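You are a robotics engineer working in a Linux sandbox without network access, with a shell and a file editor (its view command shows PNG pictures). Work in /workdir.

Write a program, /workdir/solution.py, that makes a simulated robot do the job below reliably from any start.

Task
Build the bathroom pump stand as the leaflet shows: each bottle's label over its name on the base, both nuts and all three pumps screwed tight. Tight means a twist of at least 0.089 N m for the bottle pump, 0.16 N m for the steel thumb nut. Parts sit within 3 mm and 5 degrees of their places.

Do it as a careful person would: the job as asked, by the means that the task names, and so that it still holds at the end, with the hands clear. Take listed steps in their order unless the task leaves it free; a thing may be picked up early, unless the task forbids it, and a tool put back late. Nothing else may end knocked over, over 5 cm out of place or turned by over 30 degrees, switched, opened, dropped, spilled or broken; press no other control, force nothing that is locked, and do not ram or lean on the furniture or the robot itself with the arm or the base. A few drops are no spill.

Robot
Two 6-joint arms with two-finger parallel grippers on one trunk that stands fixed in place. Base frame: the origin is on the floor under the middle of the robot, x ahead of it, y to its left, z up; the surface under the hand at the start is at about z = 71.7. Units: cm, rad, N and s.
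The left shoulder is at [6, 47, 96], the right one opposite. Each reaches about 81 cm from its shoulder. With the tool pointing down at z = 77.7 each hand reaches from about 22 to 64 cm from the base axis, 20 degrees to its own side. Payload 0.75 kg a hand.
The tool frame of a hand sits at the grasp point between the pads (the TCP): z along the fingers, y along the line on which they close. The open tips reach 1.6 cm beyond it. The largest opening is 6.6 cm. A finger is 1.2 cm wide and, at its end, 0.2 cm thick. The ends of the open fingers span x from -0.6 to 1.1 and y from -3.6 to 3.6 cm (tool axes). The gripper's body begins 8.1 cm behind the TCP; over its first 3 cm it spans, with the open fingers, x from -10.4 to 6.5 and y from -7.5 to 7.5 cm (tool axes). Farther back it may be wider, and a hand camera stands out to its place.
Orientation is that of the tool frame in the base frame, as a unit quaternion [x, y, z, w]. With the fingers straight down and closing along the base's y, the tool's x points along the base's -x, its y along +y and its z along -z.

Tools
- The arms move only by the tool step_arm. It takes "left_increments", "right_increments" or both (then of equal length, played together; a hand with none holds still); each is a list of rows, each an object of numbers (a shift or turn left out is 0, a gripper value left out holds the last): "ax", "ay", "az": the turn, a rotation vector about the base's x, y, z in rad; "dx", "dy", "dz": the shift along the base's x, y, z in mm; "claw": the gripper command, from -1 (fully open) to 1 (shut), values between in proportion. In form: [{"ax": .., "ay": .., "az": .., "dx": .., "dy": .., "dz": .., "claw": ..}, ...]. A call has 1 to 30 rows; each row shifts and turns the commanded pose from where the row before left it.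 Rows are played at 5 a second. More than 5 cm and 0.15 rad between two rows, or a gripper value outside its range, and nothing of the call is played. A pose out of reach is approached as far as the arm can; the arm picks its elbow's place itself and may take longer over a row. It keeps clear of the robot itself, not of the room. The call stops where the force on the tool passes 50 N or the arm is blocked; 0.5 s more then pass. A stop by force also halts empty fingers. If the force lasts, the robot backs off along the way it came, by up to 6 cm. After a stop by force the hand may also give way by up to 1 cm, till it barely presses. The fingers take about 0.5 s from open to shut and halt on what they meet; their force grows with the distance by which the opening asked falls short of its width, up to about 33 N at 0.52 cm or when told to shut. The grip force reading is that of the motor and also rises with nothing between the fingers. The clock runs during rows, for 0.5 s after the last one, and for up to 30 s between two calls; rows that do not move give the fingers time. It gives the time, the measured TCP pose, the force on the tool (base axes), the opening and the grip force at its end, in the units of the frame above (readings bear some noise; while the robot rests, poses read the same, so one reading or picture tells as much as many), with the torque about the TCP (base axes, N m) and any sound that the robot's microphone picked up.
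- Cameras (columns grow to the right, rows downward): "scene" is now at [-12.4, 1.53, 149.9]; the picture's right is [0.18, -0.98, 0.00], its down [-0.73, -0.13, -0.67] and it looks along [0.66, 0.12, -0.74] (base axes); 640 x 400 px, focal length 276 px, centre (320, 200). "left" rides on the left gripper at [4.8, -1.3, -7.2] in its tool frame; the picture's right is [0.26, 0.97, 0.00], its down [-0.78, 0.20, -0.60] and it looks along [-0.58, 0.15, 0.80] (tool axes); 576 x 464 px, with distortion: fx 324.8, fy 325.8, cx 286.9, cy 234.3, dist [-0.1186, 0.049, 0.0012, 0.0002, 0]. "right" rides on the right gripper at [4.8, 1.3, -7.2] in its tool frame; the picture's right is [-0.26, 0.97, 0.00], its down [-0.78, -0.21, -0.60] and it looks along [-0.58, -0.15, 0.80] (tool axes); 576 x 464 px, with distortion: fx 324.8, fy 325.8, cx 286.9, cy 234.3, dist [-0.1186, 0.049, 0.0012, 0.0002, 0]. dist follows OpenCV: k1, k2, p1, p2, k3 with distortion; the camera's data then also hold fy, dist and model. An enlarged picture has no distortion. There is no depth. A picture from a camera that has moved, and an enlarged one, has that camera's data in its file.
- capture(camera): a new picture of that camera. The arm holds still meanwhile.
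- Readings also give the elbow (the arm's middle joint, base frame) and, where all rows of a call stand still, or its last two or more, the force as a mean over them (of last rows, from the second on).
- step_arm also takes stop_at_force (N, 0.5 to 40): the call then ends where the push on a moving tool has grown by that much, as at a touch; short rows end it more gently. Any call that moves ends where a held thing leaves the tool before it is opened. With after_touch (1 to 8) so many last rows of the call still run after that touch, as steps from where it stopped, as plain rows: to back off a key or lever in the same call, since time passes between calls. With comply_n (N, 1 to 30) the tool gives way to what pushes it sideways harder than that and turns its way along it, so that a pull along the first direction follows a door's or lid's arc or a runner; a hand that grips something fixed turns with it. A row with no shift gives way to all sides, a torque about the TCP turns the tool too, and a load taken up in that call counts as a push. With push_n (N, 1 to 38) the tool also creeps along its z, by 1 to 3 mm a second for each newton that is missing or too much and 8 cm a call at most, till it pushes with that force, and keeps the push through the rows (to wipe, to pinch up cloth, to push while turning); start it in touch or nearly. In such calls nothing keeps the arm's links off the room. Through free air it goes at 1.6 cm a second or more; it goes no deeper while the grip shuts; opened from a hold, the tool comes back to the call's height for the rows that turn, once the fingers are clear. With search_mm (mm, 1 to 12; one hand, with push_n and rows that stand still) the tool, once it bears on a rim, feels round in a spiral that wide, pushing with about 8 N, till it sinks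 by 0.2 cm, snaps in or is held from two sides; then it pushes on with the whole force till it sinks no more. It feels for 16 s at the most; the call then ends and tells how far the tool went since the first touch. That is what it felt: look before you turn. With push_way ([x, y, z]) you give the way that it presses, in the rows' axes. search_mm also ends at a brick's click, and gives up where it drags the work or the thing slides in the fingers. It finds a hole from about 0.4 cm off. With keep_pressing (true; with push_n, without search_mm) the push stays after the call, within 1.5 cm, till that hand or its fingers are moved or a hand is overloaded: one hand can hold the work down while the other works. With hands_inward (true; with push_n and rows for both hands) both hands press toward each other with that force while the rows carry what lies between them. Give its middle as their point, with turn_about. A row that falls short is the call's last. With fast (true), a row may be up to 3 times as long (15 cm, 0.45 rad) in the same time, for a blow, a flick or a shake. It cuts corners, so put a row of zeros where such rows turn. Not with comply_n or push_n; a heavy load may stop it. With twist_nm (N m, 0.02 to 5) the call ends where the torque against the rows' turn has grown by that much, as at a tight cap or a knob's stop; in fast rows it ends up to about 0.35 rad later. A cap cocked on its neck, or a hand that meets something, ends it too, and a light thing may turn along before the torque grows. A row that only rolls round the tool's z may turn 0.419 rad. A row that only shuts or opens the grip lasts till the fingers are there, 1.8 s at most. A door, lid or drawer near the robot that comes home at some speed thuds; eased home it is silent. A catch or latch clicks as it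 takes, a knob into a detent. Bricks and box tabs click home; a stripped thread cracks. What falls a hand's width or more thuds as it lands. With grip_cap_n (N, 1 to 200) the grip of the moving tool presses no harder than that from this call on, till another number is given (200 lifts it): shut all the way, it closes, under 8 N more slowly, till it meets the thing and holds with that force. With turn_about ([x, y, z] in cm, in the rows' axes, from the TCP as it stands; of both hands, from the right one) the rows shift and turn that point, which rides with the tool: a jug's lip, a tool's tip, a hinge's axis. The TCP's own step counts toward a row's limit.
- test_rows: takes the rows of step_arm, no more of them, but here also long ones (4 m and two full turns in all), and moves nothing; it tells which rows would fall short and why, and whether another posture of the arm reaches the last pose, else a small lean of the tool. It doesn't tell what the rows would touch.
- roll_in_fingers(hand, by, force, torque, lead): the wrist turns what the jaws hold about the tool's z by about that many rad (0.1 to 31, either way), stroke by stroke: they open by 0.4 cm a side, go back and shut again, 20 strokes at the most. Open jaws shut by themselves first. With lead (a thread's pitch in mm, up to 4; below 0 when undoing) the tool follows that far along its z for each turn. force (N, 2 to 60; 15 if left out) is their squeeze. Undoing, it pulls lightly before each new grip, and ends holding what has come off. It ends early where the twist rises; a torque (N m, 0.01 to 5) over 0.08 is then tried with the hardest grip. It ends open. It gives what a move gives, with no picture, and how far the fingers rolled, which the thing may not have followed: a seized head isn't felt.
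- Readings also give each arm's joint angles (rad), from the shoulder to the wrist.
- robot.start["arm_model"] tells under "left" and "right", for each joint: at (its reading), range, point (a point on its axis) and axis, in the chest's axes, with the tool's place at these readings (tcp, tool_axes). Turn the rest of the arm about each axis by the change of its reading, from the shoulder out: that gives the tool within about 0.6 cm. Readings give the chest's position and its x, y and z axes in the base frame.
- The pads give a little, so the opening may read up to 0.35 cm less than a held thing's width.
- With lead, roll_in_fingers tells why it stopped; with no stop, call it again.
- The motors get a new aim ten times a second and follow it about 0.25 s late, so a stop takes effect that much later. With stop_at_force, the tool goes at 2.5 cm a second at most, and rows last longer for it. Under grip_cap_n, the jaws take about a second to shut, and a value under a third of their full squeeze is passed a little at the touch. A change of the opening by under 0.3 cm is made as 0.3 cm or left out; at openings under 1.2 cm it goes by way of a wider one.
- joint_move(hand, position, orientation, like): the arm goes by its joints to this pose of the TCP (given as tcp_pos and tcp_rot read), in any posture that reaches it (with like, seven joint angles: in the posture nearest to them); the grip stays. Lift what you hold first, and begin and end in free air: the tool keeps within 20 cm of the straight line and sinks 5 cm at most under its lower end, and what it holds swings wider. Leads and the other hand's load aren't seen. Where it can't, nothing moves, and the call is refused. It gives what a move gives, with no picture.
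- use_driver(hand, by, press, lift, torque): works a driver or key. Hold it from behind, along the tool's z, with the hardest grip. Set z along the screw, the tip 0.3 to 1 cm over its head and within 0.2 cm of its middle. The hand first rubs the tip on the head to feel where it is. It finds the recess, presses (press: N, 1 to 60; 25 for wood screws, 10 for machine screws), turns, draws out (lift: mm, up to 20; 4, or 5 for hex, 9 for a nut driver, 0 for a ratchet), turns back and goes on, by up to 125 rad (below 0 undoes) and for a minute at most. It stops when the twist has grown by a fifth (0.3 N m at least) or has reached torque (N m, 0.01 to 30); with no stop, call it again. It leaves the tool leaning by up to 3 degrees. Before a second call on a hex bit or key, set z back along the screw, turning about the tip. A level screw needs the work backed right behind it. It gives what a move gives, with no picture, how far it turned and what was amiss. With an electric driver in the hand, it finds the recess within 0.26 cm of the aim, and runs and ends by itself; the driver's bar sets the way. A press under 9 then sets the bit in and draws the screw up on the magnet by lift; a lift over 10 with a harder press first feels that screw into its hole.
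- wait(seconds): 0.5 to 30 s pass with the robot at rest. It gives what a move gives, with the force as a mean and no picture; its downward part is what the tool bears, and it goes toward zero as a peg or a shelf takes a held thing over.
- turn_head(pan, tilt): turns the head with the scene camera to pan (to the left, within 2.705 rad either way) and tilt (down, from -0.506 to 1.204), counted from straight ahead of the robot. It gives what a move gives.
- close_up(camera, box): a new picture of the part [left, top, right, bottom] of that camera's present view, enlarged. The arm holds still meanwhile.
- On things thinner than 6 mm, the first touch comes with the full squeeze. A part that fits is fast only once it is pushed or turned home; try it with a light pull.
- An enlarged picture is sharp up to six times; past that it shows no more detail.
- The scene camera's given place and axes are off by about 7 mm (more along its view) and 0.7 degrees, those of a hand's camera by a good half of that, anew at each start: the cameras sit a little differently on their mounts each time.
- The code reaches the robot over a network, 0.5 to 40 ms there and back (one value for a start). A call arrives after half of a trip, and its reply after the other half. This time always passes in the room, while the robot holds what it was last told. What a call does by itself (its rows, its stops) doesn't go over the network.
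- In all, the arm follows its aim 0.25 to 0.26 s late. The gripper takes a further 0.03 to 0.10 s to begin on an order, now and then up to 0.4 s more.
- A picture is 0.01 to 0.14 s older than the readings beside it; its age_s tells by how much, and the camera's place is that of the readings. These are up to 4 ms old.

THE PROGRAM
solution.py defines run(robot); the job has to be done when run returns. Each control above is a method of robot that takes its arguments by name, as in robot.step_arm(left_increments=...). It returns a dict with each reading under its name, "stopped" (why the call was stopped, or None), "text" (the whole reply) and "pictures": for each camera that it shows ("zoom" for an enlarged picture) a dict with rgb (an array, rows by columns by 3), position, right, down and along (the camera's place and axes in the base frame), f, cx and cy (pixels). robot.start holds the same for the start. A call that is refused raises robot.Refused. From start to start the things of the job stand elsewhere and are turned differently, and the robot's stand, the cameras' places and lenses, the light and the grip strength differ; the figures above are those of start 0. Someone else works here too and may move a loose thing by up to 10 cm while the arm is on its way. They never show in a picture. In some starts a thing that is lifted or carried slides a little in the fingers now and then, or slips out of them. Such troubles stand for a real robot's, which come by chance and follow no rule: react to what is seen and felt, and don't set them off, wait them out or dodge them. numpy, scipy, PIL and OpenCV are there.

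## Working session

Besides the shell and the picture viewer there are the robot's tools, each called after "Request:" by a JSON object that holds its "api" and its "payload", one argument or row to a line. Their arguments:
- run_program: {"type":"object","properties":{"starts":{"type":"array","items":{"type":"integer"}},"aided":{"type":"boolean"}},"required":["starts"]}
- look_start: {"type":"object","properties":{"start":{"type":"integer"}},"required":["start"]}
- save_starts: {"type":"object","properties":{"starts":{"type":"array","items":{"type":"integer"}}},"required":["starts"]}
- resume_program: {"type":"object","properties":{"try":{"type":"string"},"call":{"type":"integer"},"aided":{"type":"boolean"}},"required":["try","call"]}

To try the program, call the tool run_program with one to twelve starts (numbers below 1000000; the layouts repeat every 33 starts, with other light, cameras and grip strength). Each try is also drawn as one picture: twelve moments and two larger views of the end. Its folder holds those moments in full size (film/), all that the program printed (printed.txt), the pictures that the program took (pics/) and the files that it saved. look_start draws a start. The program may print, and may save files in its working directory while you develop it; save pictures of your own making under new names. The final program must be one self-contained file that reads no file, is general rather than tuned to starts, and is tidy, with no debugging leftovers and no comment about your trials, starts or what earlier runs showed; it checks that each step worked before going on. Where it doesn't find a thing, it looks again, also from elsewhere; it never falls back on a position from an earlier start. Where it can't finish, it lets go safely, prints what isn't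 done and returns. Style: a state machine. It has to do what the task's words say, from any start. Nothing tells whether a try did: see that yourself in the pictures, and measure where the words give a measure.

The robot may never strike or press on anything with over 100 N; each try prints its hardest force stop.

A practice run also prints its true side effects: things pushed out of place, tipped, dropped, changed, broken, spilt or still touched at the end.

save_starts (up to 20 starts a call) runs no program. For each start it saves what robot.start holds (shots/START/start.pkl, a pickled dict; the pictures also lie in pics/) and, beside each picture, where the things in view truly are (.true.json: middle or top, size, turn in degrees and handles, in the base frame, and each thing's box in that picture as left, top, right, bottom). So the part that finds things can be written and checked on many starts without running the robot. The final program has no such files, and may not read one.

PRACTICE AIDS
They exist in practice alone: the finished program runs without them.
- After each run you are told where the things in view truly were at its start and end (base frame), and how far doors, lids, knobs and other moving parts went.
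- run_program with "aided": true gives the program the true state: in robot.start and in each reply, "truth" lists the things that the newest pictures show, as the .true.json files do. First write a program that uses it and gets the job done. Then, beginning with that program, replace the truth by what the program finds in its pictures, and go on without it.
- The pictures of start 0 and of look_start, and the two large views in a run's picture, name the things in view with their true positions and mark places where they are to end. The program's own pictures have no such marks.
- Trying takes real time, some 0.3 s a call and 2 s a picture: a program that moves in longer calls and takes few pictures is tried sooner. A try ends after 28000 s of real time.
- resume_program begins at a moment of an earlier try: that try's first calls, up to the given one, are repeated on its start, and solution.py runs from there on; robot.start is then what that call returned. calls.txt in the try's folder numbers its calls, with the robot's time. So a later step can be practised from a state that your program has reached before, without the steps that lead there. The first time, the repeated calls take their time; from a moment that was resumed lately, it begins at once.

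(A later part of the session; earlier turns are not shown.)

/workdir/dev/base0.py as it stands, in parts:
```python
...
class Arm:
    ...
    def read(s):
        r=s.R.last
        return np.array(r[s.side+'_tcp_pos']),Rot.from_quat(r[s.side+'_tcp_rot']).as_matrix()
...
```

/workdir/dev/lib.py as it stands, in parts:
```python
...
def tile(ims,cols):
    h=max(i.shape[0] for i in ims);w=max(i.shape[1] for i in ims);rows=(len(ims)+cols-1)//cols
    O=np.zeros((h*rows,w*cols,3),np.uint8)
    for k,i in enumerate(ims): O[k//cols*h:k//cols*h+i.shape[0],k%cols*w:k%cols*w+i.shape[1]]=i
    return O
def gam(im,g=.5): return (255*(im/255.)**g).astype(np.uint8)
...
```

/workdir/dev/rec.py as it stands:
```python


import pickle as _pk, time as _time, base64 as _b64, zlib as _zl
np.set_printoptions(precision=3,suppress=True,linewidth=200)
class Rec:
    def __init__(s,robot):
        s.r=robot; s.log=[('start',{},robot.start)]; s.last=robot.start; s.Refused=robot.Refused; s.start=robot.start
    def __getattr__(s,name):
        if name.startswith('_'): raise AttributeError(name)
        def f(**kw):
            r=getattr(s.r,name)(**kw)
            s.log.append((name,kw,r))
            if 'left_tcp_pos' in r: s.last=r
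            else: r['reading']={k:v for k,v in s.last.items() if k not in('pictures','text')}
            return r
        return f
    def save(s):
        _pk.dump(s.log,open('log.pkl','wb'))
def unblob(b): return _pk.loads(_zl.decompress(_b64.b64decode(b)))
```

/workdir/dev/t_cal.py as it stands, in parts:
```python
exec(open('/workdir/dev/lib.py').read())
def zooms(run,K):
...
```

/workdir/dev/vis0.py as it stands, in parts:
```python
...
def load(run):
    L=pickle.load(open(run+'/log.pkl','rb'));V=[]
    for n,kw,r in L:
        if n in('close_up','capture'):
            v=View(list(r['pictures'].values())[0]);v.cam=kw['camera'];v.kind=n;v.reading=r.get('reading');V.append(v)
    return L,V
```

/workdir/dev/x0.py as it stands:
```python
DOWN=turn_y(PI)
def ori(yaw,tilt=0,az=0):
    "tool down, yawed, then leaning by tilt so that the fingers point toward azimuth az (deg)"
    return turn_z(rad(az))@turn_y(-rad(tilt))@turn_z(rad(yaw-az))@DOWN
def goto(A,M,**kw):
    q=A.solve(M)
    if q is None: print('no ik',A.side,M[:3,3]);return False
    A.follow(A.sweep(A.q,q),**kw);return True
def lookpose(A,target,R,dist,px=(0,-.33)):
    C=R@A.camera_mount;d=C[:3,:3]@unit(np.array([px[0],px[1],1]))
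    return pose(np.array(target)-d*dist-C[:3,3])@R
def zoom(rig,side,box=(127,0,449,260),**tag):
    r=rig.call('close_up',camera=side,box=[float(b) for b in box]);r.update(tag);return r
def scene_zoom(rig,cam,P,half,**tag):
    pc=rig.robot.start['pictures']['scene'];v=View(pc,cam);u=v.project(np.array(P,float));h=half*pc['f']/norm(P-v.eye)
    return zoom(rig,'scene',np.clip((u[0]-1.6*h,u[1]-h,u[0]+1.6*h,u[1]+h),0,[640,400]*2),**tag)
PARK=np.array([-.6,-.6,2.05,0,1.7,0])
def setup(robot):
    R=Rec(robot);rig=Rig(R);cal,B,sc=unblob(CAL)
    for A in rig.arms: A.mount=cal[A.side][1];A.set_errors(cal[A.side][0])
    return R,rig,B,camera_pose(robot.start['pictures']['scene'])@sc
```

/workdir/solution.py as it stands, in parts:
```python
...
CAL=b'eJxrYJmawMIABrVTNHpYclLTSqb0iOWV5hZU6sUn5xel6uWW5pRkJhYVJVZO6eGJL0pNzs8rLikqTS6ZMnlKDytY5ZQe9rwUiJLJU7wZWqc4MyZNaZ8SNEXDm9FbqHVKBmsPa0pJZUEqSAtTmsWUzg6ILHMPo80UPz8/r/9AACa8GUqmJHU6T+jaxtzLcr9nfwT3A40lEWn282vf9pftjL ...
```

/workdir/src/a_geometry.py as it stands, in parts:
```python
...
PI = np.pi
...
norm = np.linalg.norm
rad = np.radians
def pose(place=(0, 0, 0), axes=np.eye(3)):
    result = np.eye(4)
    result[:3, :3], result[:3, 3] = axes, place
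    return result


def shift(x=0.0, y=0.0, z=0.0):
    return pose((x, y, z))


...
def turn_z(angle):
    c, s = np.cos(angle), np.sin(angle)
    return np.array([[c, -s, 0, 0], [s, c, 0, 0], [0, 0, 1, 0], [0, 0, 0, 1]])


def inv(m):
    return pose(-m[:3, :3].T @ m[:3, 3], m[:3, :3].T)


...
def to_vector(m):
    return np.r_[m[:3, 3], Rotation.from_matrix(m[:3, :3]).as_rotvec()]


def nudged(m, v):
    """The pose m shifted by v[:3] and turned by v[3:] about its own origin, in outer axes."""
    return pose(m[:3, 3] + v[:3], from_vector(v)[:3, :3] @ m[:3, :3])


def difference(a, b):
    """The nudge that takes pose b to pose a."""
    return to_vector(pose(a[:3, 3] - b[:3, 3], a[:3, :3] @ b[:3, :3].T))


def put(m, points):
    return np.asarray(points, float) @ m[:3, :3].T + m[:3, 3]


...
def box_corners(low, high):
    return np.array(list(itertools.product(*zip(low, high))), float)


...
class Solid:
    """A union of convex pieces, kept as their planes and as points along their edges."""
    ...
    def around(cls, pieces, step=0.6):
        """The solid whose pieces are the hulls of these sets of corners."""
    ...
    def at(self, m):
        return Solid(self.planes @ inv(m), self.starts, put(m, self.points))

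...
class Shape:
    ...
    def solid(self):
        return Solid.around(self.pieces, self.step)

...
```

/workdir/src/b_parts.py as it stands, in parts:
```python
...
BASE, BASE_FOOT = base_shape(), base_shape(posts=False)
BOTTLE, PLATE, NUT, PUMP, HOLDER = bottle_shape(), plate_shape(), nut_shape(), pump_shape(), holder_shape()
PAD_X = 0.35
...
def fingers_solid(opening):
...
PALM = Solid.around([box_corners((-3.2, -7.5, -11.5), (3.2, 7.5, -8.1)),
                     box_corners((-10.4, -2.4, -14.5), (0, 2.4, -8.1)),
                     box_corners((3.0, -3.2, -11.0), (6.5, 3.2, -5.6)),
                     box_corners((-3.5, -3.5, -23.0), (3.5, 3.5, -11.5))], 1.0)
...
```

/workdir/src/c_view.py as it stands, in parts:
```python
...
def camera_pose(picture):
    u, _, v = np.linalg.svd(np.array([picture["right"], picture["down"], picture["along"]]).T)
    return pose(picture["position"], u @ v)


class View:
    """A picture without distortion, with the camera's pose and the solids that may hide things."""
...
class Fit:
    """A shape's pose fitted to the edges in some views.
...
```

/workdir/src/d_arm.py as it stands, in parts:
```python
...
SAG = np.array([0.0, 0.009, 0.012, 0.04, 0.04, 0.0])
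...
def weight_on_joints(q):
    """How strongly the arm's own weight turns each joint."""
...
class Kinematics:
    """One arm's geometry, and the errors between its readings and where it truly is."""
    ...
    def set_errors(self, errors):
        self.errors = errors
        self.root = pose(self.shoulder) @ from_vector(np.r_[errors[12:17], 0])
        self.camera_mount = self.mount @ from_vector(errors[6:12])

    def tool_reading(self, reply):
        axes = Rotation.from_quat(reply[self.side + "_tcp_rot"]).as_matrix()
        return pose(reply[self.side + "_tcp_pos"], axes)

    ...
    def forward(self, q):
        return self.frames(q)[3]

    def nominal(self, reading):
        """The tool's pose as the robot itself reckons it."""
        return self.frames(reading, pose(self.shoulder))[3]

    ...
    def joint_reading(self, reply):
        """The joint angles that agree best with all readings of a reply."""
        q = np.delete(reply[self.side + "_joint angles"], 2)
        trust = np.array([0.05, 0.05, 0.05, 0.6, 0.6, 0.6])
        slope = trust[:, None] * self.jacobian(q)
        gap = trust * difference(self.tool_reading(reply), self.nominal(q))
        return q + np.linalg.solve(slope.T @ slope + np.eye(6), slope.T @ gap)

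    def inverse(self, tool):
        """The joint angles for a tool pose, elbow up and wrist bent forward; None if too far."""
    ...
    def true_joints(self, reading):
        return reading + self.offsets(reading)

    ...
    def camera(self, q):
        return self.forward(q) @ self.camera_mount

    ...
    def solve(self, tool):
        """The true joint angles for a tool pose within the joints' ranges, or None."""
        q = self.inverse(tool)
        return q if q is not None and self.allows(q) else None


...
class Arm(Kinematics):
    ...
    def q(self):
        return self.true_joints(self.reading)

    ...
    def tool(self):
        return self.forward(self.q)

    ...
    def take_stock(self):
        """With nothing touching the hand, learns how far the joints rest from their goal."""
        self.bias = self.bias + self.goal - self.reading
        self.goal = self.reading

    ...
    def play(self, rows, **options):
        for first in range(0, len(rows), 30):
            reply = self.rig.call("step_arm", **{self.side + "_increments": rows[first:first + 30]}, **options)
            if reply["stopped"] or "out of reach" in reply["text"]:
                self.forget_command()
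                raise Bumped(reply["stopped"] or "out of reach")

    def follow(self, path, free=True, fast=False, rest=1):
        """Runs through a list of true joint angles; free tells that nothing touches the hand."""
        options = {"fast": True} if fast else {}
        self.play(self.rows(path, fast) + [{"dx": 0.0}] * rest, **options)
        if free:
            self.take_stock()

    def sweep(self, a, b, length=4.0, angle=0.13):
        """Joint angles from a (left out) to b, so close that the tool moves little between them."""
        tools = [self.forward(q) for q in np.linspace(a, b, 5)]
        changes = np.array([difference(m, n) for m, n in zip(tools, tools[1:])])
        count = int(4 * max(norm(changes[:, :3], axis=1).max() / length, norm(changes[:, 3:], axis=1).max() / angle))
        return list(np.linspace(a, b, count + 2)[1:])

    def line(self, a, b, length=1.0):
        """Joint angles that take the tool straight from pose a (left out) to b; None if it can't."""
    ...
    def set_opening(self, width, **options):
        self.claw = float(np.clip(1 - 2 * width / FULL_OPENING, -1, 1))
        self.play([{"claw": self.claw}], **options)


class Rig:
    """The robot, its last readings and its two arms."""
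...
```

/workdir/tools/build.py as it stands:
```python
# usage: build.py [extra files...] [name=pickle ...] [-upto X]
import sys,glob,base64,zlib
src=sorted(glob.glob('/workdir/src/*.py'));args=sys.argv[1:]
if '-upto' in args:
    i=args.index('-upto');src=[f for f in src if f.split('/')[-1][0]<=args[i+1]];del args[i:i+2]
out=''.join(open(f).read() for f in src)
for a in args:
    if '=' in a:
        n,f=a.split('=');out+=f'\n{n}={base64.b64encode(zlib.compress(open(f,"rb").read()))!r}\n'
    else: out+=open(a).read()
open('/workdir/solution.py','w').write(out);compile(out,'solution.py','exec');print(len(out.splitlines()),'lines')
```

View /workdir/v/a.png

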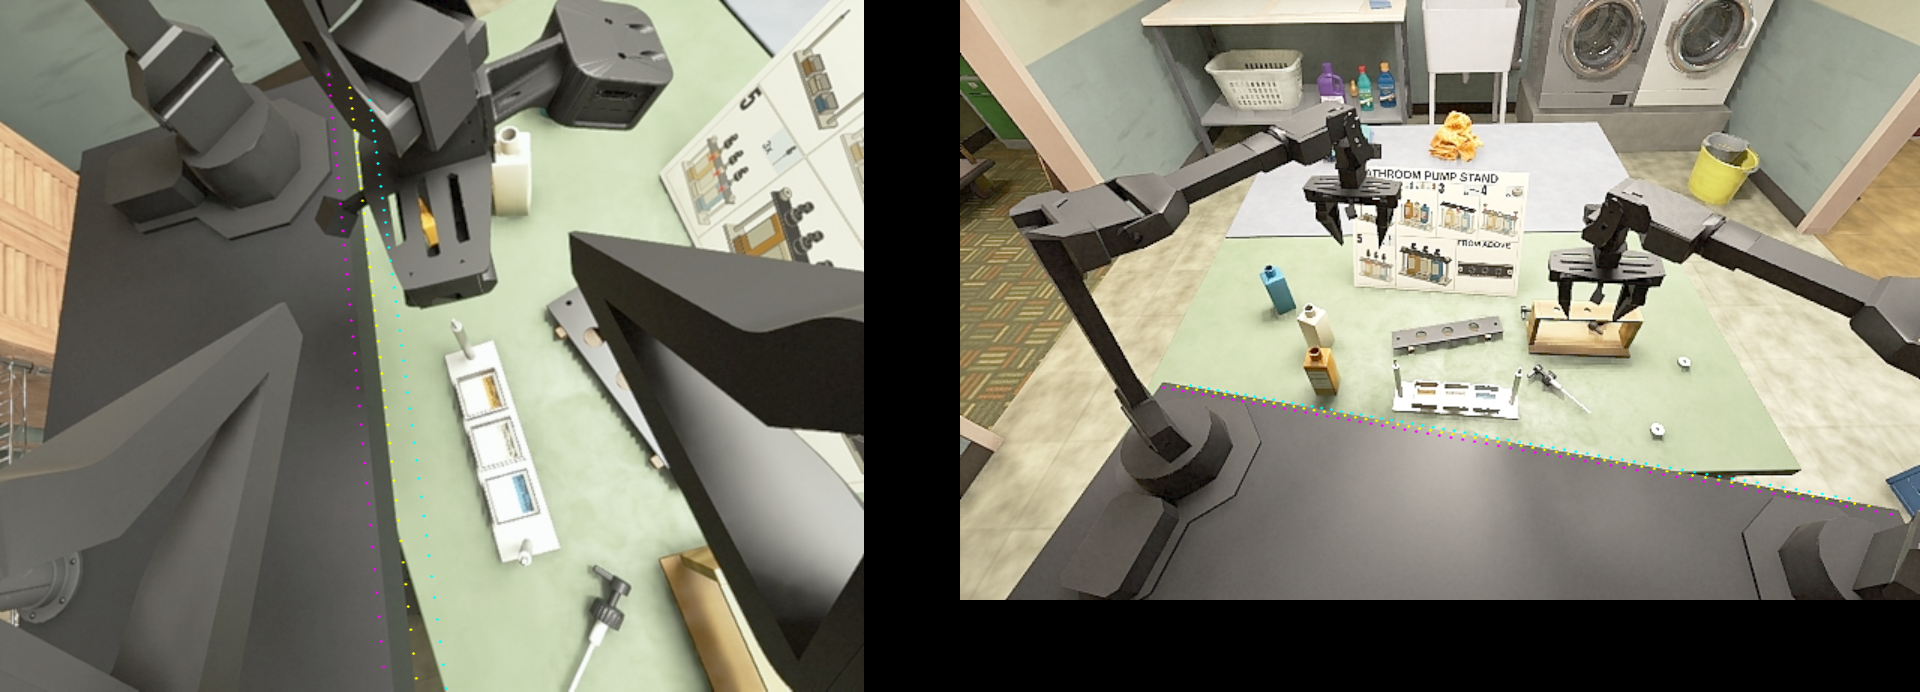

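```bash
cd /workdir && cat >> src/b_parts.py <<'E'
PLATFORM = Solid.around([box_corners((-25, -64, 60), (17.2, 64, 83.5))], 2.0)
E
python3 - <<'E'
import pickle
L=pickle.load(open('/workdir/runs/010_start0/log.pkl','rb'))
for n,kw,r in L[:6]: print(n,list(r.get('pictures',{})),r['text'][:700] if n=='step_arm' else '')
pickle.dump({k:(v if k!='pictures' else {c:{a:b for a,b in p.items() if a!='rgb'} for c,p in v.items()}) for k,v in L[0][2].items() if k not in('text','arm_model','truth')},open('/workdir/dev/st0.pkl','wb'))
E
head -20 runs/010_start0/calls.txt; ls runs/010_start0 | head
```

```text
start ['scene', 'right', 'left'] 
step_arm [] clock: 4.2
left_tcp_pos: [40.38, 25.89, 104.09]
left_tcp_rot: [0.0, 1.0, 0.005, -0.01]
left_wrist_force: [0.1, -0.6, 1.4]
left_wrist_torque: [0.07, 0.07, 0.0]
left_gripper_width: 6.59
left_grip_force: 0.0
left_joint angles: [0.55, 0.164, 0.0, 1.424, 0.002, 1.576, 0.548]
left_elbow: [15.19, 41.4, 124.59]
right_tcp_pos: [21.36, -57.0, 107.91]
right_tcp_rot: [0.304, 0.952, 0.011, 0.021]
right_wrist_force: [4.4, -1.2, 2.8]
right_wrist_torque: [-0.12, -0.06, -0.16]
right_gripper_width: 6.59
right_grip_force: 0.0
right_joint angles: [-0.614, -0.602, 0.0, 2.047, 0.033, 1.665, 0.009]
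right_elbow: [-3.89, -39.99, 124.12]
right joints allow a turn about the tool's z of: [2.967, -2.967]
chest position:
step_arm [] clock: 5.7
left_tcp_pos: [30.82, 17.58, 99.96]
left_tcp_rot: [0.023, 0.999, 0.003, 0.029]
left_wrist_force: [7.0, -8.3, 1.6]
left_wrist_torque: [0.08, 0.13, -0.07]
left_gripper_width: 6.59
left_grip_force: 0.1
left_joint angles: [0.895, 0.08, 0.0, 1.676, -0.047, 1.353, 0.857]
left_elbow: [11.19, 40.5, 125.4]
right_tcp_pos: [21.36, -57.0, 107.91]
right_tcp_rot: [0.304, 0.952, 0.012, 0.021]
right_wrist_force: [4.6, -0.6, 4.0]
right_wrist_torque: [-0.1, -0.04, -0.16]
right_gripper_width: 6.59
right_grip_force: 0.1
right_joint angles: [-0.614, -0.602, 0.0, 2.047, 0.035, 1.665, 0.007]
right_elbow: [-3.89, -39.99, 124.12]
left joints allow a turn about the tool's z of: [3.84, -2.094]
chest positio
step_arm [] clock: 11.1
left_tcp_pos: [30.82, 17.58, 99.96]
left_tcp_rot: [0.023, 0.999, 0.003, 0.029]
left_wrist_force: [7.0, -9.0, 2.0]
left_wrist_torque: [0.05, 0.13, -0.1]
left_gripper_width: 6.59
left_grip_force: 0.1
left_joint angles: [0.895, 0.08, 0.0, 1.676, -0.049, 1.353, 0.857]
left_elbow: [11.19, 40.5, 125.4]
right_tcp_pos: [31.51, 4.64, 120.12]
right_tcp_rot: [0.631, 0.607, 0.335, -0.348]
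right_wrist_force: [-6.8, -9.8, -5.6]
right_wrist_torque: [-0.16, -0.14, 0.14]
right_gripper_width: 6.59
right_grip_force: 0.0
right_joint angles: [0.937, 0.283, 0.0, 1.031, 0.63, 1.019, 2.442]
right_elbow: [14.29, -35.69, 123.21]
right joints allow a turn about the tool's z of: [0.524, -5.411]
chest positi
step_arm [] clock: 12.0
left_tcp_pos: [30.82, 17.59, 100.09]
left_tcp_rot: [0.017, 0.999, 0.001, 0.033]
left_wrist_force: [8.1, -9.0, 2.2]
left_wrist_torque: [0.07, 0.14, 0.02]
left_gripper_width: 6.59
left_grip_force: 0.1
left_joint angles: [0.897, 0.075, 0.0, 1.679, -0.052, 1.349, 0.871]
left_elbow: [11.1, 40.61, 125.5]
right_tcp_pos: [31.54, 4.65, 120.14]
right_tcp_rot: [0.631, 0.607, 0.336, -0.348]
right_wrist_force: [-6.1, -8.3, -5.2]
right_wrist_torque: [-0.17, -0.12, 0.16]
right_gripper_width: 6.59
right_grip_force: 0.0
right_joint angles: [0.937, 0.283, 0.0, 1.031, 0.63, 1.018, 2.442]
right_elbow: [14.29, -35.69, 123.21]
left joints allow a turn about the tool's z of: [3.84, -2.094]
chest positi
close_up ['zoom'] 
1 4.2 s step_arm
2 5.7 s step_arm
3 11.1 s step_arm
4 12.0 s step_arm
5 12.1 s close_up
6 12.1 s close_up
7 12.2 s close_up
8 14.1 s step_arm
9 14.1 s close_up
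10 14.2 s close_up
11 14.2 s close_up
12 16.4 s step_arm
13 16.4 s close_up
14 16.5 s close_up
15 16.5 s close_up
16 23.1 s step_arm
17 25.2 s step_arm
18 25.3 s close_up
19 25.3 s close_up
20 25.4 s close_up
calls.txt
film
film.png
log.pkl
pics
printed.txt
solution.py
```

```bash
cd /workdir && python3 - <<'E'
s=open('dev/x0.py').read()
s=s[:s.index('def setup')]+'''def setup(robot):
    R=Rec(robot);cal,B,sc=unblob(CAL);st=unblob(ST0)
    R.start=dict(robot.start,pictures=st['pictures']);rig=Rig(R)
    for A in rig.arms: A.mount=cal[A.side][1];A.set_errors(cal[A.side][0])
    return R,rig,B,camera_pose(st['pictures']['scene'])@sc
def hview(rig,A,box=(127,0,449,260),**tag):
    r=zoom(rig,A.side,box,**tag);v=View(r['pictures']['zoom'],A.camera(A.q),[fingers_solid(round(A.opening,1)).at(A.tool)]);r['cam']=v.camera;r['tool']=A.tool;return v
def sview(rig,sc,P,half,**tag):
    pc=unblob(ST0)['pictures']['scene'];l=put(inv(sc),P);u=l[:2]/l[2]*pc['f']+[pc['cx'],pc['cy']];h=half*pc['f']/l[2]
    r=zoom(rig,'scene',np.clip((u[0]-1.6*h,u[1]-h,u[0]+1.6*h,u[1]+h),0,[640,400]*2),**tag);r['cam']=sc
    return View(r['pictures']['zoom'],sc,[s.at(A.tool) for A in rig.arms for s in(PALM,fingers_solid(round(A.opening,1)))])
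def straight(A,M,step=1.,**kw):
    p=A.line(A.tool,M,step)
    if p is None: raise Exception('no line')
    A.follow(p,**kw)
def trim(A,M,tip=1.,tol=.06,tries=6):
    E=[]
    for k in range(tries+1):
        e=difference(M@shift(z=tip),A.tool@shift(z=tip));E.append(norm(e[:3]))
        if (norm(e[:3])<tol and norm(e[3:])<.015) or k==tries: break
        dq=A.solve(M)-A.q;dq=np.where(abs(dq)>[4e-4,6e-4,6e-4,15e-4,5e-4,3e-3],dq,0)
        if abs(dq[4])<.006: dq[4]*=.4
        A.follow([A.q+dq])
    return np.array(E)
def truth0(x,y,h,yaw): return pose(np.array([x-.8,y-.16,71.613+h]))@turn_z(rad(yaw))
def lookat(rig,A,P,dist,yaws,tilt=0,az=0):
    V=[]
    for yaw in yaws:
        if goto(A,lookpose(A,P,ori(yaw,tilt,az),dist)): V.append(hview(rig,A))
    return V
FLAT=[1,1,.1,1e-3,1e-3,.1]
def frc(rig,A): return np.array(rig.reply[A.side+'_wrist_force'])
def refit_base(rig,A,B,others=()):
    V=lookat(rig,A,put(B,(0,0,4)),34,[20,90]);f=Fit(BASE,B,V,[.5,.5,.3,1e-3,1e-3,.02],others=others);print('base',f.quality.round(2),difference(f.pose,B));return f.pose
'''
open('dev/x0.py','w').write(s)
E
cat > dev/x3.py <<'E'
def run(robot):
    R,rig,B,sc=setup(robot);A,Rt=rig.arms
    try:
        Rt.follow(Rt.sweep(Rt.q,PARK))
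        B=refit_base(rig,A,B);placed=[]
        for k,(x,y,yaw),mode in((0,(28.3,34.5,-80),'body'),(1,(38.4,39.9,166),'neck'),(2,(48,53.6,44),'body')):
            M=truth0(x,y,0,yaw)
            V=lookat(rig,A,put(M,(0,0,8)),30,[-30,50]);f=Fit(BOTTLE,M,V,FLAT);print('bottle',k,f.quality.round(2),difference(f.pose,M));M=f.pose
            D=B@shift((k-1)*6.25,0,.62);best=None
            for a in(0,PI):
                G=shift(z=10.9 if mode=='body' else 13.45)@turn_z(a)@DOWN@shift(-PAD_X if mode=='neck' else -.1)
                qs=[A.solve(m@G) for m in(M,D)]
                if all(q is not None for q in qs):
                    c=max(abs(q[5]) for q in qs)
                    if best is None or c<best[0]: best=c,G
            G=best[1];T=M@G
            goto(A,shift(z=7)@T);straight(A,T,2);print(' trim',trim(A,T,tol=.1))
            A.set_opening(0);A.play([{'dx':0.}]);print(' open',A.opening,rig.reply['left_grip_force'],'moved',difference(A.tool,T))
            H=inv(A.tool)@M
            straight(A,shift(z=3)@T,1);straight(A,shift(z=16)@T,3)
            v=hview(rig,A,(0,0,576,464),what='held');s=sview(rig,sc,put(A.tool@H,(0,0,7)),10,what='held')
            f=Fit(BOTTLE,A.tool@H,[v],[.3,.3,.3,.05,.05,.05]);print(' held',f.quality.round(2),f.count,difference(f.pose,A.tool@H))
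            H=inv(A.tool)@f.pose;T=D@inv(H)
            goto(A,shift(z=15)@T);straight(A,shift(z=2.6)@T,2);print(' trim',trim(A,shift(z=2.6)@T,tip=H[2,3]))
            v=hview(rig,A,(0,0,576,464),what='over');s=sview(rig,sc,put(D,(0,0,7)),10,what='over')
            f=Fit(BOTTLE,A.tool@H,[v],[.3,.3,.3,.05,.05,.05]);print(' held',f.quality.round(2),f.count,difference(f.pose,A.tool@H))
            f=Fit(BOTTLE,A.tool@H,[s],[.3,.3,.3,.05,.05,.05]);print(' scene',f.quality.round(2),f.count,difference(f.pose,A.tool@H))
            for z in(1.5,.5,-.2):
                A.follow(A.line(A.forward(A.true_joints(A.goal)),shift(z=z)@T,.4),free=False);print('  z',z,to_vector(inv(D)@A.tool@H),frc(rig,A))
            A.set_opening(6.6 if mode=='body' else 4);A.take_stock();straight(A,shift(z=8)@T,2);A.set_opening(6.6)
            v=hview(rig,A,(0,0,576,464),what='after');f=Fit(BOTTLE,D,[v],[.3,.3,.3,.05,.05,.05],others=placed+[BASE.solid.at(B)]);print(' after',f.quality.round(2),to_vector(inv(D)@f.pose))
            placed.append(BOTTLE.solid.at(D));straight(A,shift(z=15)@T,3)
        B=refit_base(rig,A,B,placed)
        M=truth0(45.9,11.8,1.58,-69)
        V=lookat(rig,A,put(M,(0,0,0)),34,[20,90]);f=Fit(PLATE,M,V,[1,1,.3,1e-3,1e-3,.1],others=placed);print('plate',f.quality.round(2),difference(f.pose,M));M=f.pose
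        G=shift(z=1.35)@DOWN@shift(-PAD_X);T=M@G;D=B@shift(z=12)
        goto(A,shift(z=15)@T);straight(A,T,2);print(' trim',trim(A,T,tol=.1))
        A.set_opening(0);A.play([{'dx':0.}]);print(' open',A.opening,rig.reply['left_grip_force'],'moved',difference(A.tool,T))
        H=inv(A.tool)@M
        straight(A,shift(z=3)@T,1);straight(A,shift(z=16)@T,3)
        v=hview(rig,A,(0,0,576,464),what='held');f=Fit(PLATE,A.tool@H,[v],[.3,.3,.3,.05,.05,.05]);print(' held',f.quality.round(2),f.count,difference(f.pose,A.tool@H))
        H=inv(A.tool)@f.pose;T=D@inv(H)
        goto(A,shift(z=5)@T);straight(A,shift(z=2.3)@T,1);print(' trim',trim(A,shift(z=2.3)@T))
        v=hview(rig,A,(0,0,576,464),what='over');s=sview(rig,sc,put(D,(0,0,0)),10,what='over')
        f=Fit(PLATE,A.tool@H,[v],[.3,.3,.3,.05,.05,.05]);print(' held',f.quality.round(2),f.count,difference(f.pose,A.tool@H))
        f=Fit(PLATE,A.tool@H,[s],[.3,.3,.3,.05,.05,.05]);print(' scene',f.quality.round(2),f.count,difference(f.pose,A.tool@H))
        for z in(1.2,.5,-.2):
            A.follow(A.line(A.forward(A.true_joints(A.goal)),shift(z=z)@T,.4),free=False);print('  z',z,to_vector(inv(D)@A.tool@H),frc(rig,A))
        A.set_opening(6.6);A.take_stock();straight(A,shift(z=10)@T,2)
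        v=hview(rig,A,(0,0,576,464),what='after');f=Fit(PLATE,D,[v],[.3,.3,.3,.05,.05,.05]);print(' after',f.quality.round(2),to_vector(inv(D)@f.pose))
    finally:
        R.save()
E
cat > tools/x.sh <<'E'
cd /workdir && python3 tools/build.py dev/rec.py dev/x0.py "$@" CAL=dev/cal0.pkl ST0=dev/st0.pkl
E
sh tools/x.sh dev/x3.py
```

```text
843 lines
```

Request:
{"api": "run_program", "payload": {
  "starts": [0],
  "aided": true
}}

```text
start 0: the program crashed; ended at 153 s after 121 calls; force stops 1, the hardest at 59 N; side effects: pumps plate is still touched; picture: runs/012_start0/film.png
truly, at the start (base frame, cm): pump stand base middle [29.8, 7.2, 78.6], turned -84.0 degrees; square shampoo bottle middle [28.3, 34.5, 78.4], turned -80.0 degrees; square conditioner bottle middle [38.4, 39.9, 78.4], turned 166.0 degrees; square body wash bottle middle [48.0, 53.6, 78.4], turned 44.0 degrees; collar plate middle [45.9, 11.8, 73.5], turned -69.0 degrees; bottle pump middle [57.9, -25.5, 74.0], turned -126.0 degrees; bottle pump middle [56.2, -11.7, 73.1], turned -173.0 degrees; bottle pump middle [35.0, -13.7, 73.1], turned 141.0 degrees; steel thumb nut middle [47.4, -40.6, 72.4], turned 93.0 degrees; steel thumb nut middle [30.1, -32.4, 72.4], turned -94.0 degrees; wooden pump holder middle [50.1, -17.8, 77.1], turned -82.0 degrees; wooden plate rest middle [45.9, 11.8, 72.5], turned -69.0 degrees; pump stand leaflet middle [68.9, 18.4, 84.9], turned -85.0 degrees
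truly, at the end (base frame, cm): pump stand base middle [29.8, 7.2, 78.6], turned -84.0 degrees; square shampoo bottle middle [29.2, 13.4, 79.2], turned -84.0 degrees; square conditioner bottle middle [29.7, 8.0, 79.4], turned -84.0 degrees; square body wash bottle middle [30.4, 2.6, 80.1], turned -84.0 degrees; collar plate middle [29.9, 7.3, 86.5], turned -84.0 degrees; bottle pump middle [57.9, -25.5, 74.0], turned -126.0 degrees; bottle pump middle [56.2, -11.7, 73.1], turned -173.0 degrees; bottle pump middle [35.0, -13.7, 73.1], turned 141.0 degrees; steel thumb nut middle [47.4, -40.6, 72.4], turned 93.0 degrees; steel thumb nut middle [30.1, -32.4, 72.4], turned -94.0 degrees; wooden plate rest middle [45.9, 11.8, 72.5], turned -69.0 degrees; wooden pump holder middle [50.1, -17.8, 77.1], turned -82.0 degrees; pump stand leaflet middle [68.9, 18.4, 84.9], turned -85.0 degrees
.108 0.095]
 held 0.66 108 [-0.066 -0.007  0.034  0.001  0.006 -0.002]
 scene 0.82 45 [ 0.037  0.014 -0.029  0.001 -0.018  0.008]
  z 1.5 [ 0.21   0.028  1.605  0.001 -0.007  0.004] [ 1.9 -2.2  4.2]
  z 0.5 [ 0.2    0.001  0.72   0.002 -0.006 -0.001] [ 2.9 -2.   4.3]
  z -0.2 [ 0.191 -0.007  0.083  0.002 -0.005 -0.   ] [ 0.7 -1.6  4.1]
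 after 0.8 [ 0.163  0.048 -0.079  0.006 -0.007  0.006]
bottle 2 0.73 [ 0.135 -0.105 -0.134 -0.    -0.     0.001]
 trim [0.012]
 open 4.49 32.9 moved [-0.026 -0.058 -0.04  -0.002  0.005  0.007]
 held 0.53 129 [ 0.012 -0.001  0.134 -0.     0.003  0.02 ]
 trim [0.204 0.233 0.298 0.341 0.034]
 held 0.59 128 [ 0.052 -0.028  0.004 -0.003 -0.004 -0.014]
 scene 0.94 47 [ 0.132 -0.106  0.032 -0.001 -0.078 -0.02 ]
  z 1.5 [ 0.532  0.26   2.221  0.007 -0.017 -0.002] [ 1.6 -3.5  2.9]
  z 0.5 [ 0.575  0.261  2.046  0.007 -0.019 -0.002] [ 4.1 -4.7 15.2]
  z -0.2 [ 0.635  0.277  2.044  0.009 -0.023 -0.001] [ 0.8 -0.4 22.2]
 after 0.14 [-0.084  0.098 -0.008  0.008  0.007 -0.009]
base 0.62 [ 0.02  -0.017 -0.046 -0.001  0.     0.001]
no ik left [46.251  5.754 98.178]
plate 0.79 [-0.016 -0.095  0.017  0.     0.     0.004]
 trim [0.104 0.057]
 open 4.68 33.1 moved [ 0.053 -0.001 -0.024 -0.002 -0.     0.005]
 held 0.91 110 [ 0.025  0.062  0.082  0.001 -0.003  0.002]
 trim [0.985 0.661 0.633 0.34  0.33  0.314 0.306]
 held 0.45 128 [-0.035 -0.027 -0.231 -0.039  0.056 -0.014]
 scene 0.43 157 [-0.052 -0.147 -0.084 -0.084  0.03  -0.001]
  z 1.2 [ 0.04   0.143  2.548  0.006 -0.009  0.003] [-0.7  6.4 49.1]
Traceback (most recent call last):
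  File "solution.py", line 835, in run
    A.follow(A.line(A.forward(A.true_joints(A.goal)),shift(z=z)@T,.4),free=False);print('  z',z,to_vector(inv(D)@A.tool@H),frc(rig,A))
    ~~~~~~~~^^^^^^^^^^^^^^^^^^^^^^^^^^^^^^^^^^^^^^^^^^^^^^^^^^^^^^^^^^^^^^^^^^^^^
  File "solution.py", line 645, in follow
    self.play(self.rows(path, fast) + [{"dx": 0.0}] * rest, **options)
    ~~~~~~~~~^^^^^^^^^^^^^^^^^^^^^^^^^^^^^^^^^^^^^^^^^^^^^^^^^^^^^^^^^
  File "solution.py", line 640, in play
    raise Bumped(reply["stopped"] or "out of reach")
<run_path>.Bumped: stopped in row 2 (left hand): the force on the tool passed its limit at 59 N (the readings are from after the stop); the commanded pose is now the measured one
```

```bash
cd /workdir && cat runs/012_start0/printed.txt | head -32; cat > dev/pics.py <<'E'
exec(open('/workdir/dev/lib.py').read())
run=sys.argv[1];L=pickle.load(open(run+'/log.pkl','rb'));sc=float(sys.argv[3]) if len(sys.argv)>3 else .6;cols=int(sys.argv[4]) if len(sys.argv)>4 else 4
ims=[]
for i,(n,kw,r) in enumerate(L):
    if n=='close_up' and (r.get('what') or '-') in sys.argv[2].split(','):
        im=cv2.resize(gam(r['pictures']['zoom']['rgb'][...,::-1],.8),None,fx=sc,fy=sc,interpolation=cv2.INTER_AREA);cv2.putText(im,f"{i} {r.get('what')}",(5,15),0,.5,(255,0,255),1);ims.append(im)
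if len(sys.argv)>5: ims=eval('ims['+sys.argv[5]+']')
cv2.imwrite('v/a.png',tile(ims,cols));print(len(ims))
E
python3 dev/pics.py runs/012_start0 over,after .7 4
```

```text
base 0.8 [-0.039  0.044  0.1   -0.001 -0.     0.001]
bottle 0 0.7 [ 0.037  0.039 -0.014  0.     0.    -0.009]
 trim [0.054]
 open 4.49 33.2 moved [-0.093  0.078 -0.066  0.     0.001 -0.001]
 held 0.58 129 [-0.11   0.061  0.087  0.002  0.002  0.013]
 trim [0.286 0.203 0.306 0.262 0.219 0.258 0.061]
 held 0.58 128 [ 0.004 -0.008  0.    -0.001  0.    -0.01 ]
 scene 0.85 47 [-0.029  0.017 -0.03  -0.003  0.004 -0.009]
  z 1.5 [ 0.044  0.134  1.645  0.002 -0.     0.012] [ 1.7 -0.9  3.7]
  z 0.5 [ 0.014 -0.01   0.528  0.     0.002  0.008] [-0.1 -0.5  2.9]
  z -0.2 [ 0.118  0.032  0.16   0.002 -0.001  0.008] [1.  0.5 8.1]
 after 0.71 [ 0.007 -0.033 -0.035 -0.01   0.007  0.001]
bottle 1 0.76 [ 0.036 -0.055 -0.059 -0.     0.    -0.013]
 trim [0.142 0.172 0.028]
 open 2.15 33.3 moved [ 0.082  0.077  0.048 -0.005 -0.007  0.   ]
 held 0.64 108 [ 0.102  0.025  0.124 -0.005 -0.001  0.002]
 trim [0.438 0.063 0.098 0.098 0.108 0.108 0.095]
 held 0.66 108 [-0.066 -0.007  0.034  0.001  0.006 -0.002]
 scene 0.82 45 [ 0.037  0.014 -0.029  0.001 -0.018  0.008]
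  z 1.5 [ 0.21   0.028  1.605  0.001 -0.007  0.004] [ 1.9 -2.2  4.2]
  z 0.5 [ 0.2    0.001  0.72   0.002 -0.006 -0.001] [ 2.9 -2.   4.3]
  z -0.2 [ 0.191 -0.007  0.083  0.002 -0.005 -0.   ] [ 0.7 -1.6  4.1]
 after 0.8 [ 0.163  0.048 -0.079  0.006 -0.007  0.006]
bottle 2 0.73 [ 0.135 -0.105 -0.134 -0.    -0.     0.001]
 trim [0.012]
 open 4.49 32.9 moved [-0.026 -0.058 -0.04  -0.002  0.005  0.007]
 held 0.53 129 [ 0.012 -0.001  0.134 -0.     0.003  0.02 ]
 trim [0.204 0.233 0.298 0.341 0.034]
 held 0.59 128 [ 0.052 -0.028  0.004 -0.003 -0.004 -0.014]
 scene 0.94 47 [ 0.132 -0.106  0.032 -0.001 -0.078 -0.02 ]
  z 1.5 [ 0.532  0.26   2.221  0.007 -0.017 -0.002] [ 1.6 -3.5  2.9]
  z 0.5 [ 0.575  0.261  2.046  0.007 -0.019 -0.002] [ 4.1 -4.7 15.2]
11
```

View /workdir/v/a.png

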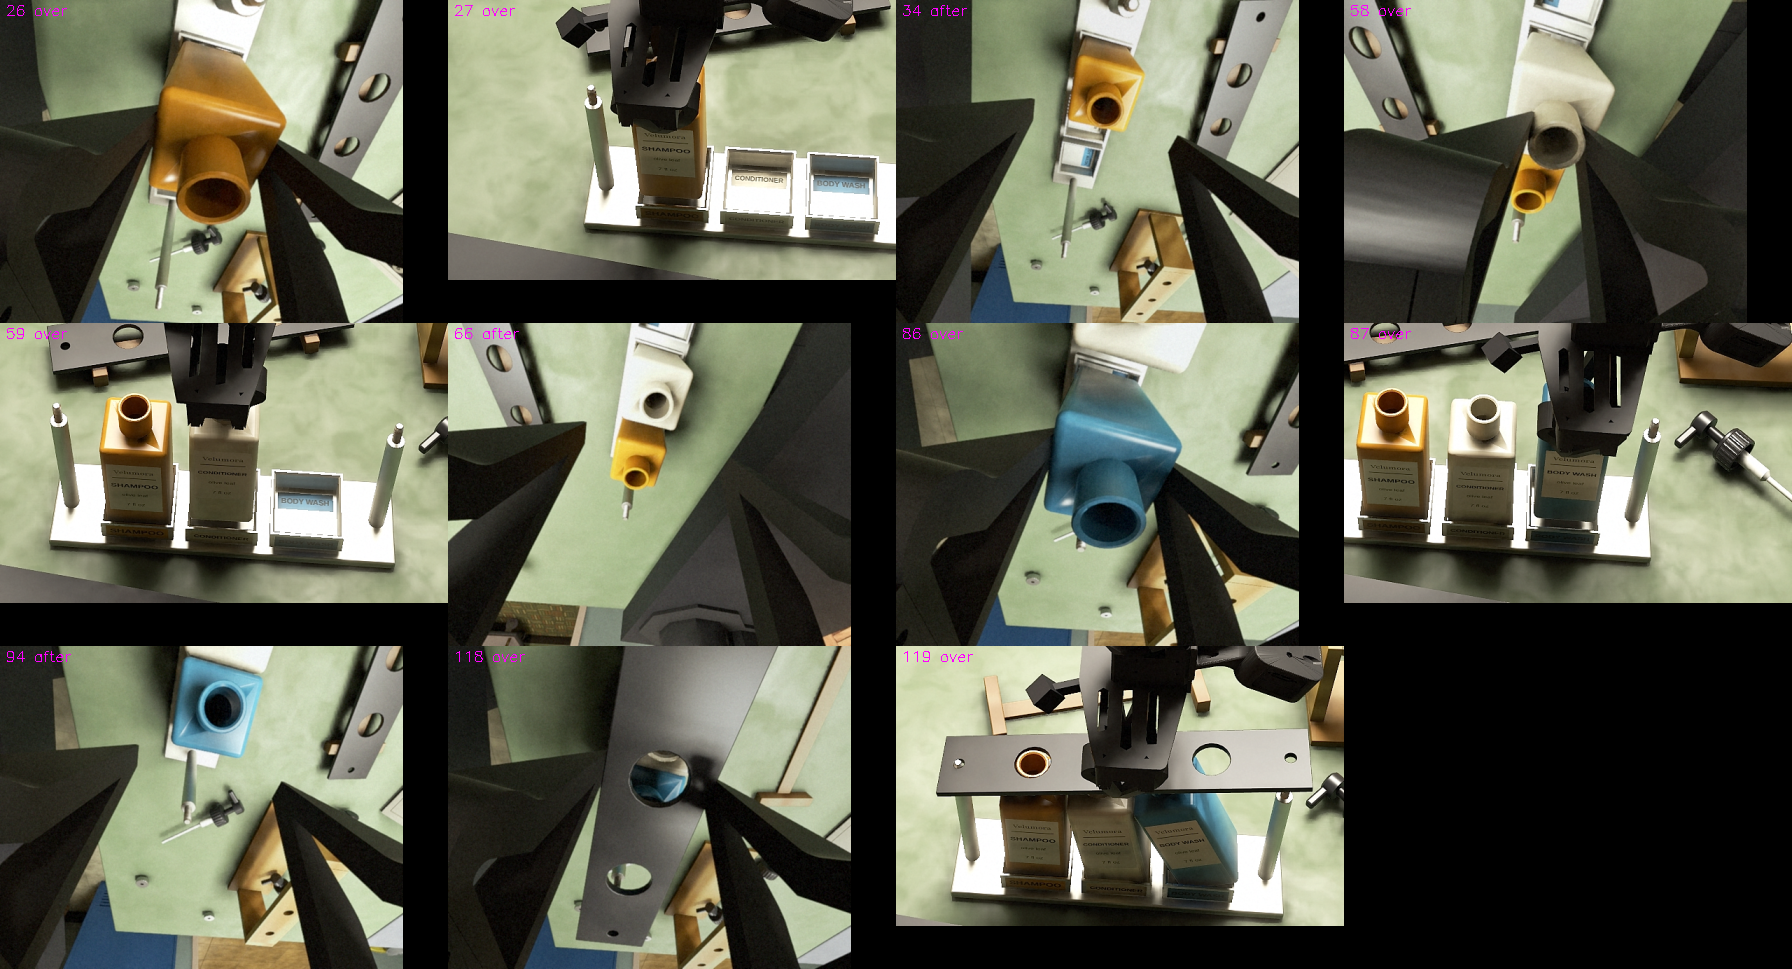

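```bash
cd /workdir && cat > dev/jt.py <<'E'
exec(open('/workdir/dev/lib.py').read())
def joints(run,side,start=None):
    L=pickle.load(open(run+'/log.pkl','rb'));st=L[0][2];K=Kinematics(side,st);out=[]
    M=K.tool_reading(st);q0=K.joint_reading(st);M=K.nominal(q0-SAG*weight_on_joints(q0))
    for i,(n,kw,r) in enumerate(L):
        if n=='step_arm' and side+'_increments' in kw:
            P=[]
            for row in kw[side+'_increments']:
                M=nudged(M,np.array([row.get(k,0) for k in('dx','dy','dz','ax','ay','az')])*(.1,.1,.1,1,1,1));P.append(K.inverse(M))
            out.append((i,np.array(P),K.joint_reading(r),r))
    return K,out
if __name__=='__main__':
    K,out=joints(sys.argv[1],sys.argv[2]);pa=pq=None
    for i,P,q,r in out:
        a=P[-1]
        if pa is not None and int(sys.argv[3])<=i<=int(sys.argv[4]):
            f=lambda x:' '.join(f'{v*1e3:6.1f}' if abs(v)<.1 else f'{v*1e3:6.0f}' for v in x)
            print(f'{i:3d} {len(P):2d}',f(a-pa),'|',f(q-pq),'|',f(q-a-SAG*weight_on_joints(q)))
        pa,pq=a,q
E
python3 dev/jt.py runs/012_start0 left 15 32;  python3 dev/jt.py runs/012_start0 left 47 62; python3 dev/jt.py runs/012_start0 left 77 90
```

```text
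 15  6    2.0   -239   -272    5.0    505    2.9 |    0.4   -249   -265    5.4    507    3.2 |   -1.1   -0.0   17.2   -6.9   -5.8    3.3
 18  7    451    523   -556   -5.6   44.6    377 |    453    520   -563   -3.8   53.1    372 |    0.8   -9.2    9.9   -5.2    2.8   -1.5
 19  8   -1.3    151    234    6.8   -383    4.3 |    0.3    155    214    3.8   -382   10.1 |    2.4   -5.3   -8.0   -8.1    3.3    4.3
 20  2   -9.6  -21.9    7.8    0.0   -0.2  -13.8 |   -4.3   -3.0   13.3   -0.5   -8.6   -6.9 |    7.7   13.7   -2.4   -8.6   -5.1   11.3
 21  2   10.7   -1.0  -15.5   -0.0    8.0   -0.0 |   -0.1   -0.2   -2.6    4.6   12.4   -5.2 |   -3.1   14.5   10.5   -4.0   -0.6    6.1
 22  2    2.8   -0.8   -2.9   -9.2   -1.7   14.3 |    0.1    0.2   -3.2   -9.3    0.2    9.1 |   -5.9   15.4   10.1   -4.2    1.3    0.9
 23  2    2.7   -0.9    0.0    8.1   -1.8    0.0 |    6.2   -2.4   -1.5   -0.2   -6.9    5.4 |   -2.4   14.0    8.5  -12.5   -3.8    6.3
 24  2  -11.4   19.4   11.9    4.3    0.9  -16.2 |    0.2    0.2    0.9    7.1    0.9  -14.3 |    9.2   -5.3   -2.5   -9.7   -3.8    8.2
 25  2   -3.6    1.2    1.0   -6.8    0.6   14.1 |   -6.7    0.6    0.4    0.4    2.2    0.0 |    6.1   -5.9   -3.1   -2.4   -2.2   -5.9
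 28  4   11.1   21.2   11.8   -3.1  -32.2    6.0 |    2.0   20.4    7.0   -5.4  -27.8   17.9 |   -2.9   -6.8   -7.6   -4.8    2.2    6.0
 29  4    0.1   19.5    9.0    0.1  -28.3   -0.1 |    2.4   21.2   10.7    0.8  -29.4   -1.7 |   -0.5   -5.1   -5.7   -4.1    1.0    4.4
 30  3    0.0   14.1    5.7    0.1  -19.6   -0.0 |    0.2    7.2    3.2    0.1  -14.1   -0.2 |   -0.3  -12.0   -8.1   -4.1    6.4    4.2
 31  1    0.0    0.0    0.0    0.0    0.0    0.0 |    0.0    6.3   -0.4    0.7   -6.9    0.4 |   -0.3   -5.7   -8.4   -3.4   -0.5    4.6
 32  6  -10.0   -159   -104    0.4    237  -18.0 |   -1.1   -141  -82.7   -1.6    234  -14.5 |    8.6   12.4   11.5   -5.4   -3.0    8.1
 47  6    5.3   -167   -277   -0.4    443    7.5 |    3.1   -168   -276   -0.5    447    9.2 |   -8.1   10.3   11.3    0.7   -0.8   -7.6
 50 16    817    454   -575    7.3    136   2746 |    822    437   -570    7.2    130   2745 |   -3.1  -12.1   15.7    0.7   -7.4   -8.5
 51  8  -12.3    105    274   -7.7   -361    0.9 |   -5.0    103    255   -2.2   -358    5.4 |    4.2  -13.7   -2.9    6.2   -4.1   -3.9
 52  2    8.7    1.6    8.6   -1.6   -1.3  -12.5 |    0.2    2.8    8.5   -1.7   -3.2  -11.5 |   -4.3  -12.5   -2.9    6.1   -6.0   -2.9
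 53  2    0.5  -19.2    0.0   -0.0   -0.0   15.0 |   -0.4   -0.1    0.2   -1.0    0.1    7.8 |   -5.1    6.6   -2.8    5.1   -5.8  -10.1
 54  2    0.8   -1.1    0.0   -0.0    0.0    0.0 |    0.0    0.0    0.0    0.0    0.0    0.0 |   -6.0    7.8   -2.8    5.1   -5.8  -10.1
 55  2    0.8   -1.1    0.0    0.0    0.0    0.0 |   -0.0    0.0   -0.1   -0.1    0.7    1.9 |   -6.8    8.9   -2.9    5.0   -5.1   -8.3
 56  2    0.9   -1.2    0.0   -0.0   -0.4    0.0 |    0.0    0.0    0.0    0.0    0.0    0.0 |   -7.7   10.1   -2.9    5.0   -4.7   -8.3
 57  2    0.9   -1.2    0.0    0.0   -0.4    0.0 |    0.2   -0.1    0.2    0.1   -0.7    0.0 |   -8.4   11.2   -2.7    5.0   -5.1   -8.2
 60  4    0.7   32.3   14.4    5.2  -30.1  -10.7 |    0.6   12.6   13.3    3.4  -33.7    0.1 |   -8.5   -8.5   -3.7    3.2   -8.8    2.6
 61  4    0.1   14.8   12.0    0.0  -26.7    0.0 |    1.7   12.4   11.8   -1.9  -24.3   -2.0 |   -6.8  -11.0   -3.8    1.3   -6.4    0.6
 62  3    0.0   10.8    7.7    0.0  -18.5   -0.0 |    0.0   10.2    6.4    0.2  -15.8    0.2 |   -6.8  -11.7   -5.0    1.5   -3.7    0.8
 77  6    0.9   -168   -234   -1.8    387   15.3 |    1.3   -176   -227   -0.4    382    6.3 |    3.2   11.8   10.1    3.6    0.3   -6.3
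 80 20   1257    409   -606    7.7    221  -1005 |   1254    393   -611    2.7    224   -993 |    0.6   -7.7    5.1   -1.4    3.3    5.1
 81  8  -12.7   82.8    292    1.2   -361   -3.4 |   -4.5   89.0    269   -1.9   -355   -1.8 |    8.8   -1.7  -17.0   -4.5    9.0    6.7
 82  2    0.0  -24.0   12.2    3.1   -2.3   -0.0 |    0.1   -0.1    9.1   -0.0   -4.1    0.1 |    9.0   22.1  -20.1   -7.6    7.2    6.8
 83  2   -0.4   -5.9    3.1    3.1   -0.7   -0.0 |   -0.0   -5.2    9.6    2.0   -4.3   -2.0 |    9.4   22.9  -13.5   -8.7    3.6    4.9
 84  2   -0.0   -0.7  -16.6   -0.0    1.0   -0.0 |   -0.5    0.1    0.1    2.8    1.4   -0.4 |    8.9   23.7    3.2   -5.9    4.0    4.5
 85  2    0.0   -0.8   -6.7   -5.7    0.5    0.0 |   -0.7   -3.0   -3.7    0.1   -1.2   -1.7 |    8.2   21.4    6.1   -0.1    2.1    2.8
 88  4    8.8   34.6   19.8   -1.7  -24.4   10.3 |   -0.2    8.0    0.0   -1.9  -24.6   -0.4 |   -0.8   -5.2  -13.7   -0.3    1.8   -7.9
 89  4    0.0   13.8   10.2    0.0  -23.9   -0.0 |    0.3    1.5    3.6   -0.0   -7.1    0.2 |   -0.5  -17.6  -20.3   -0.4   18.6   -7.8
 90  3    0.0   10.1    6.4    0.0  -16.4   -0.0 |   -0.0   -2.8    5.3    0.3   -7.2    0.4 |   -0.6  -30.5  -21.3   -0.1   27.8   -7.4
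```

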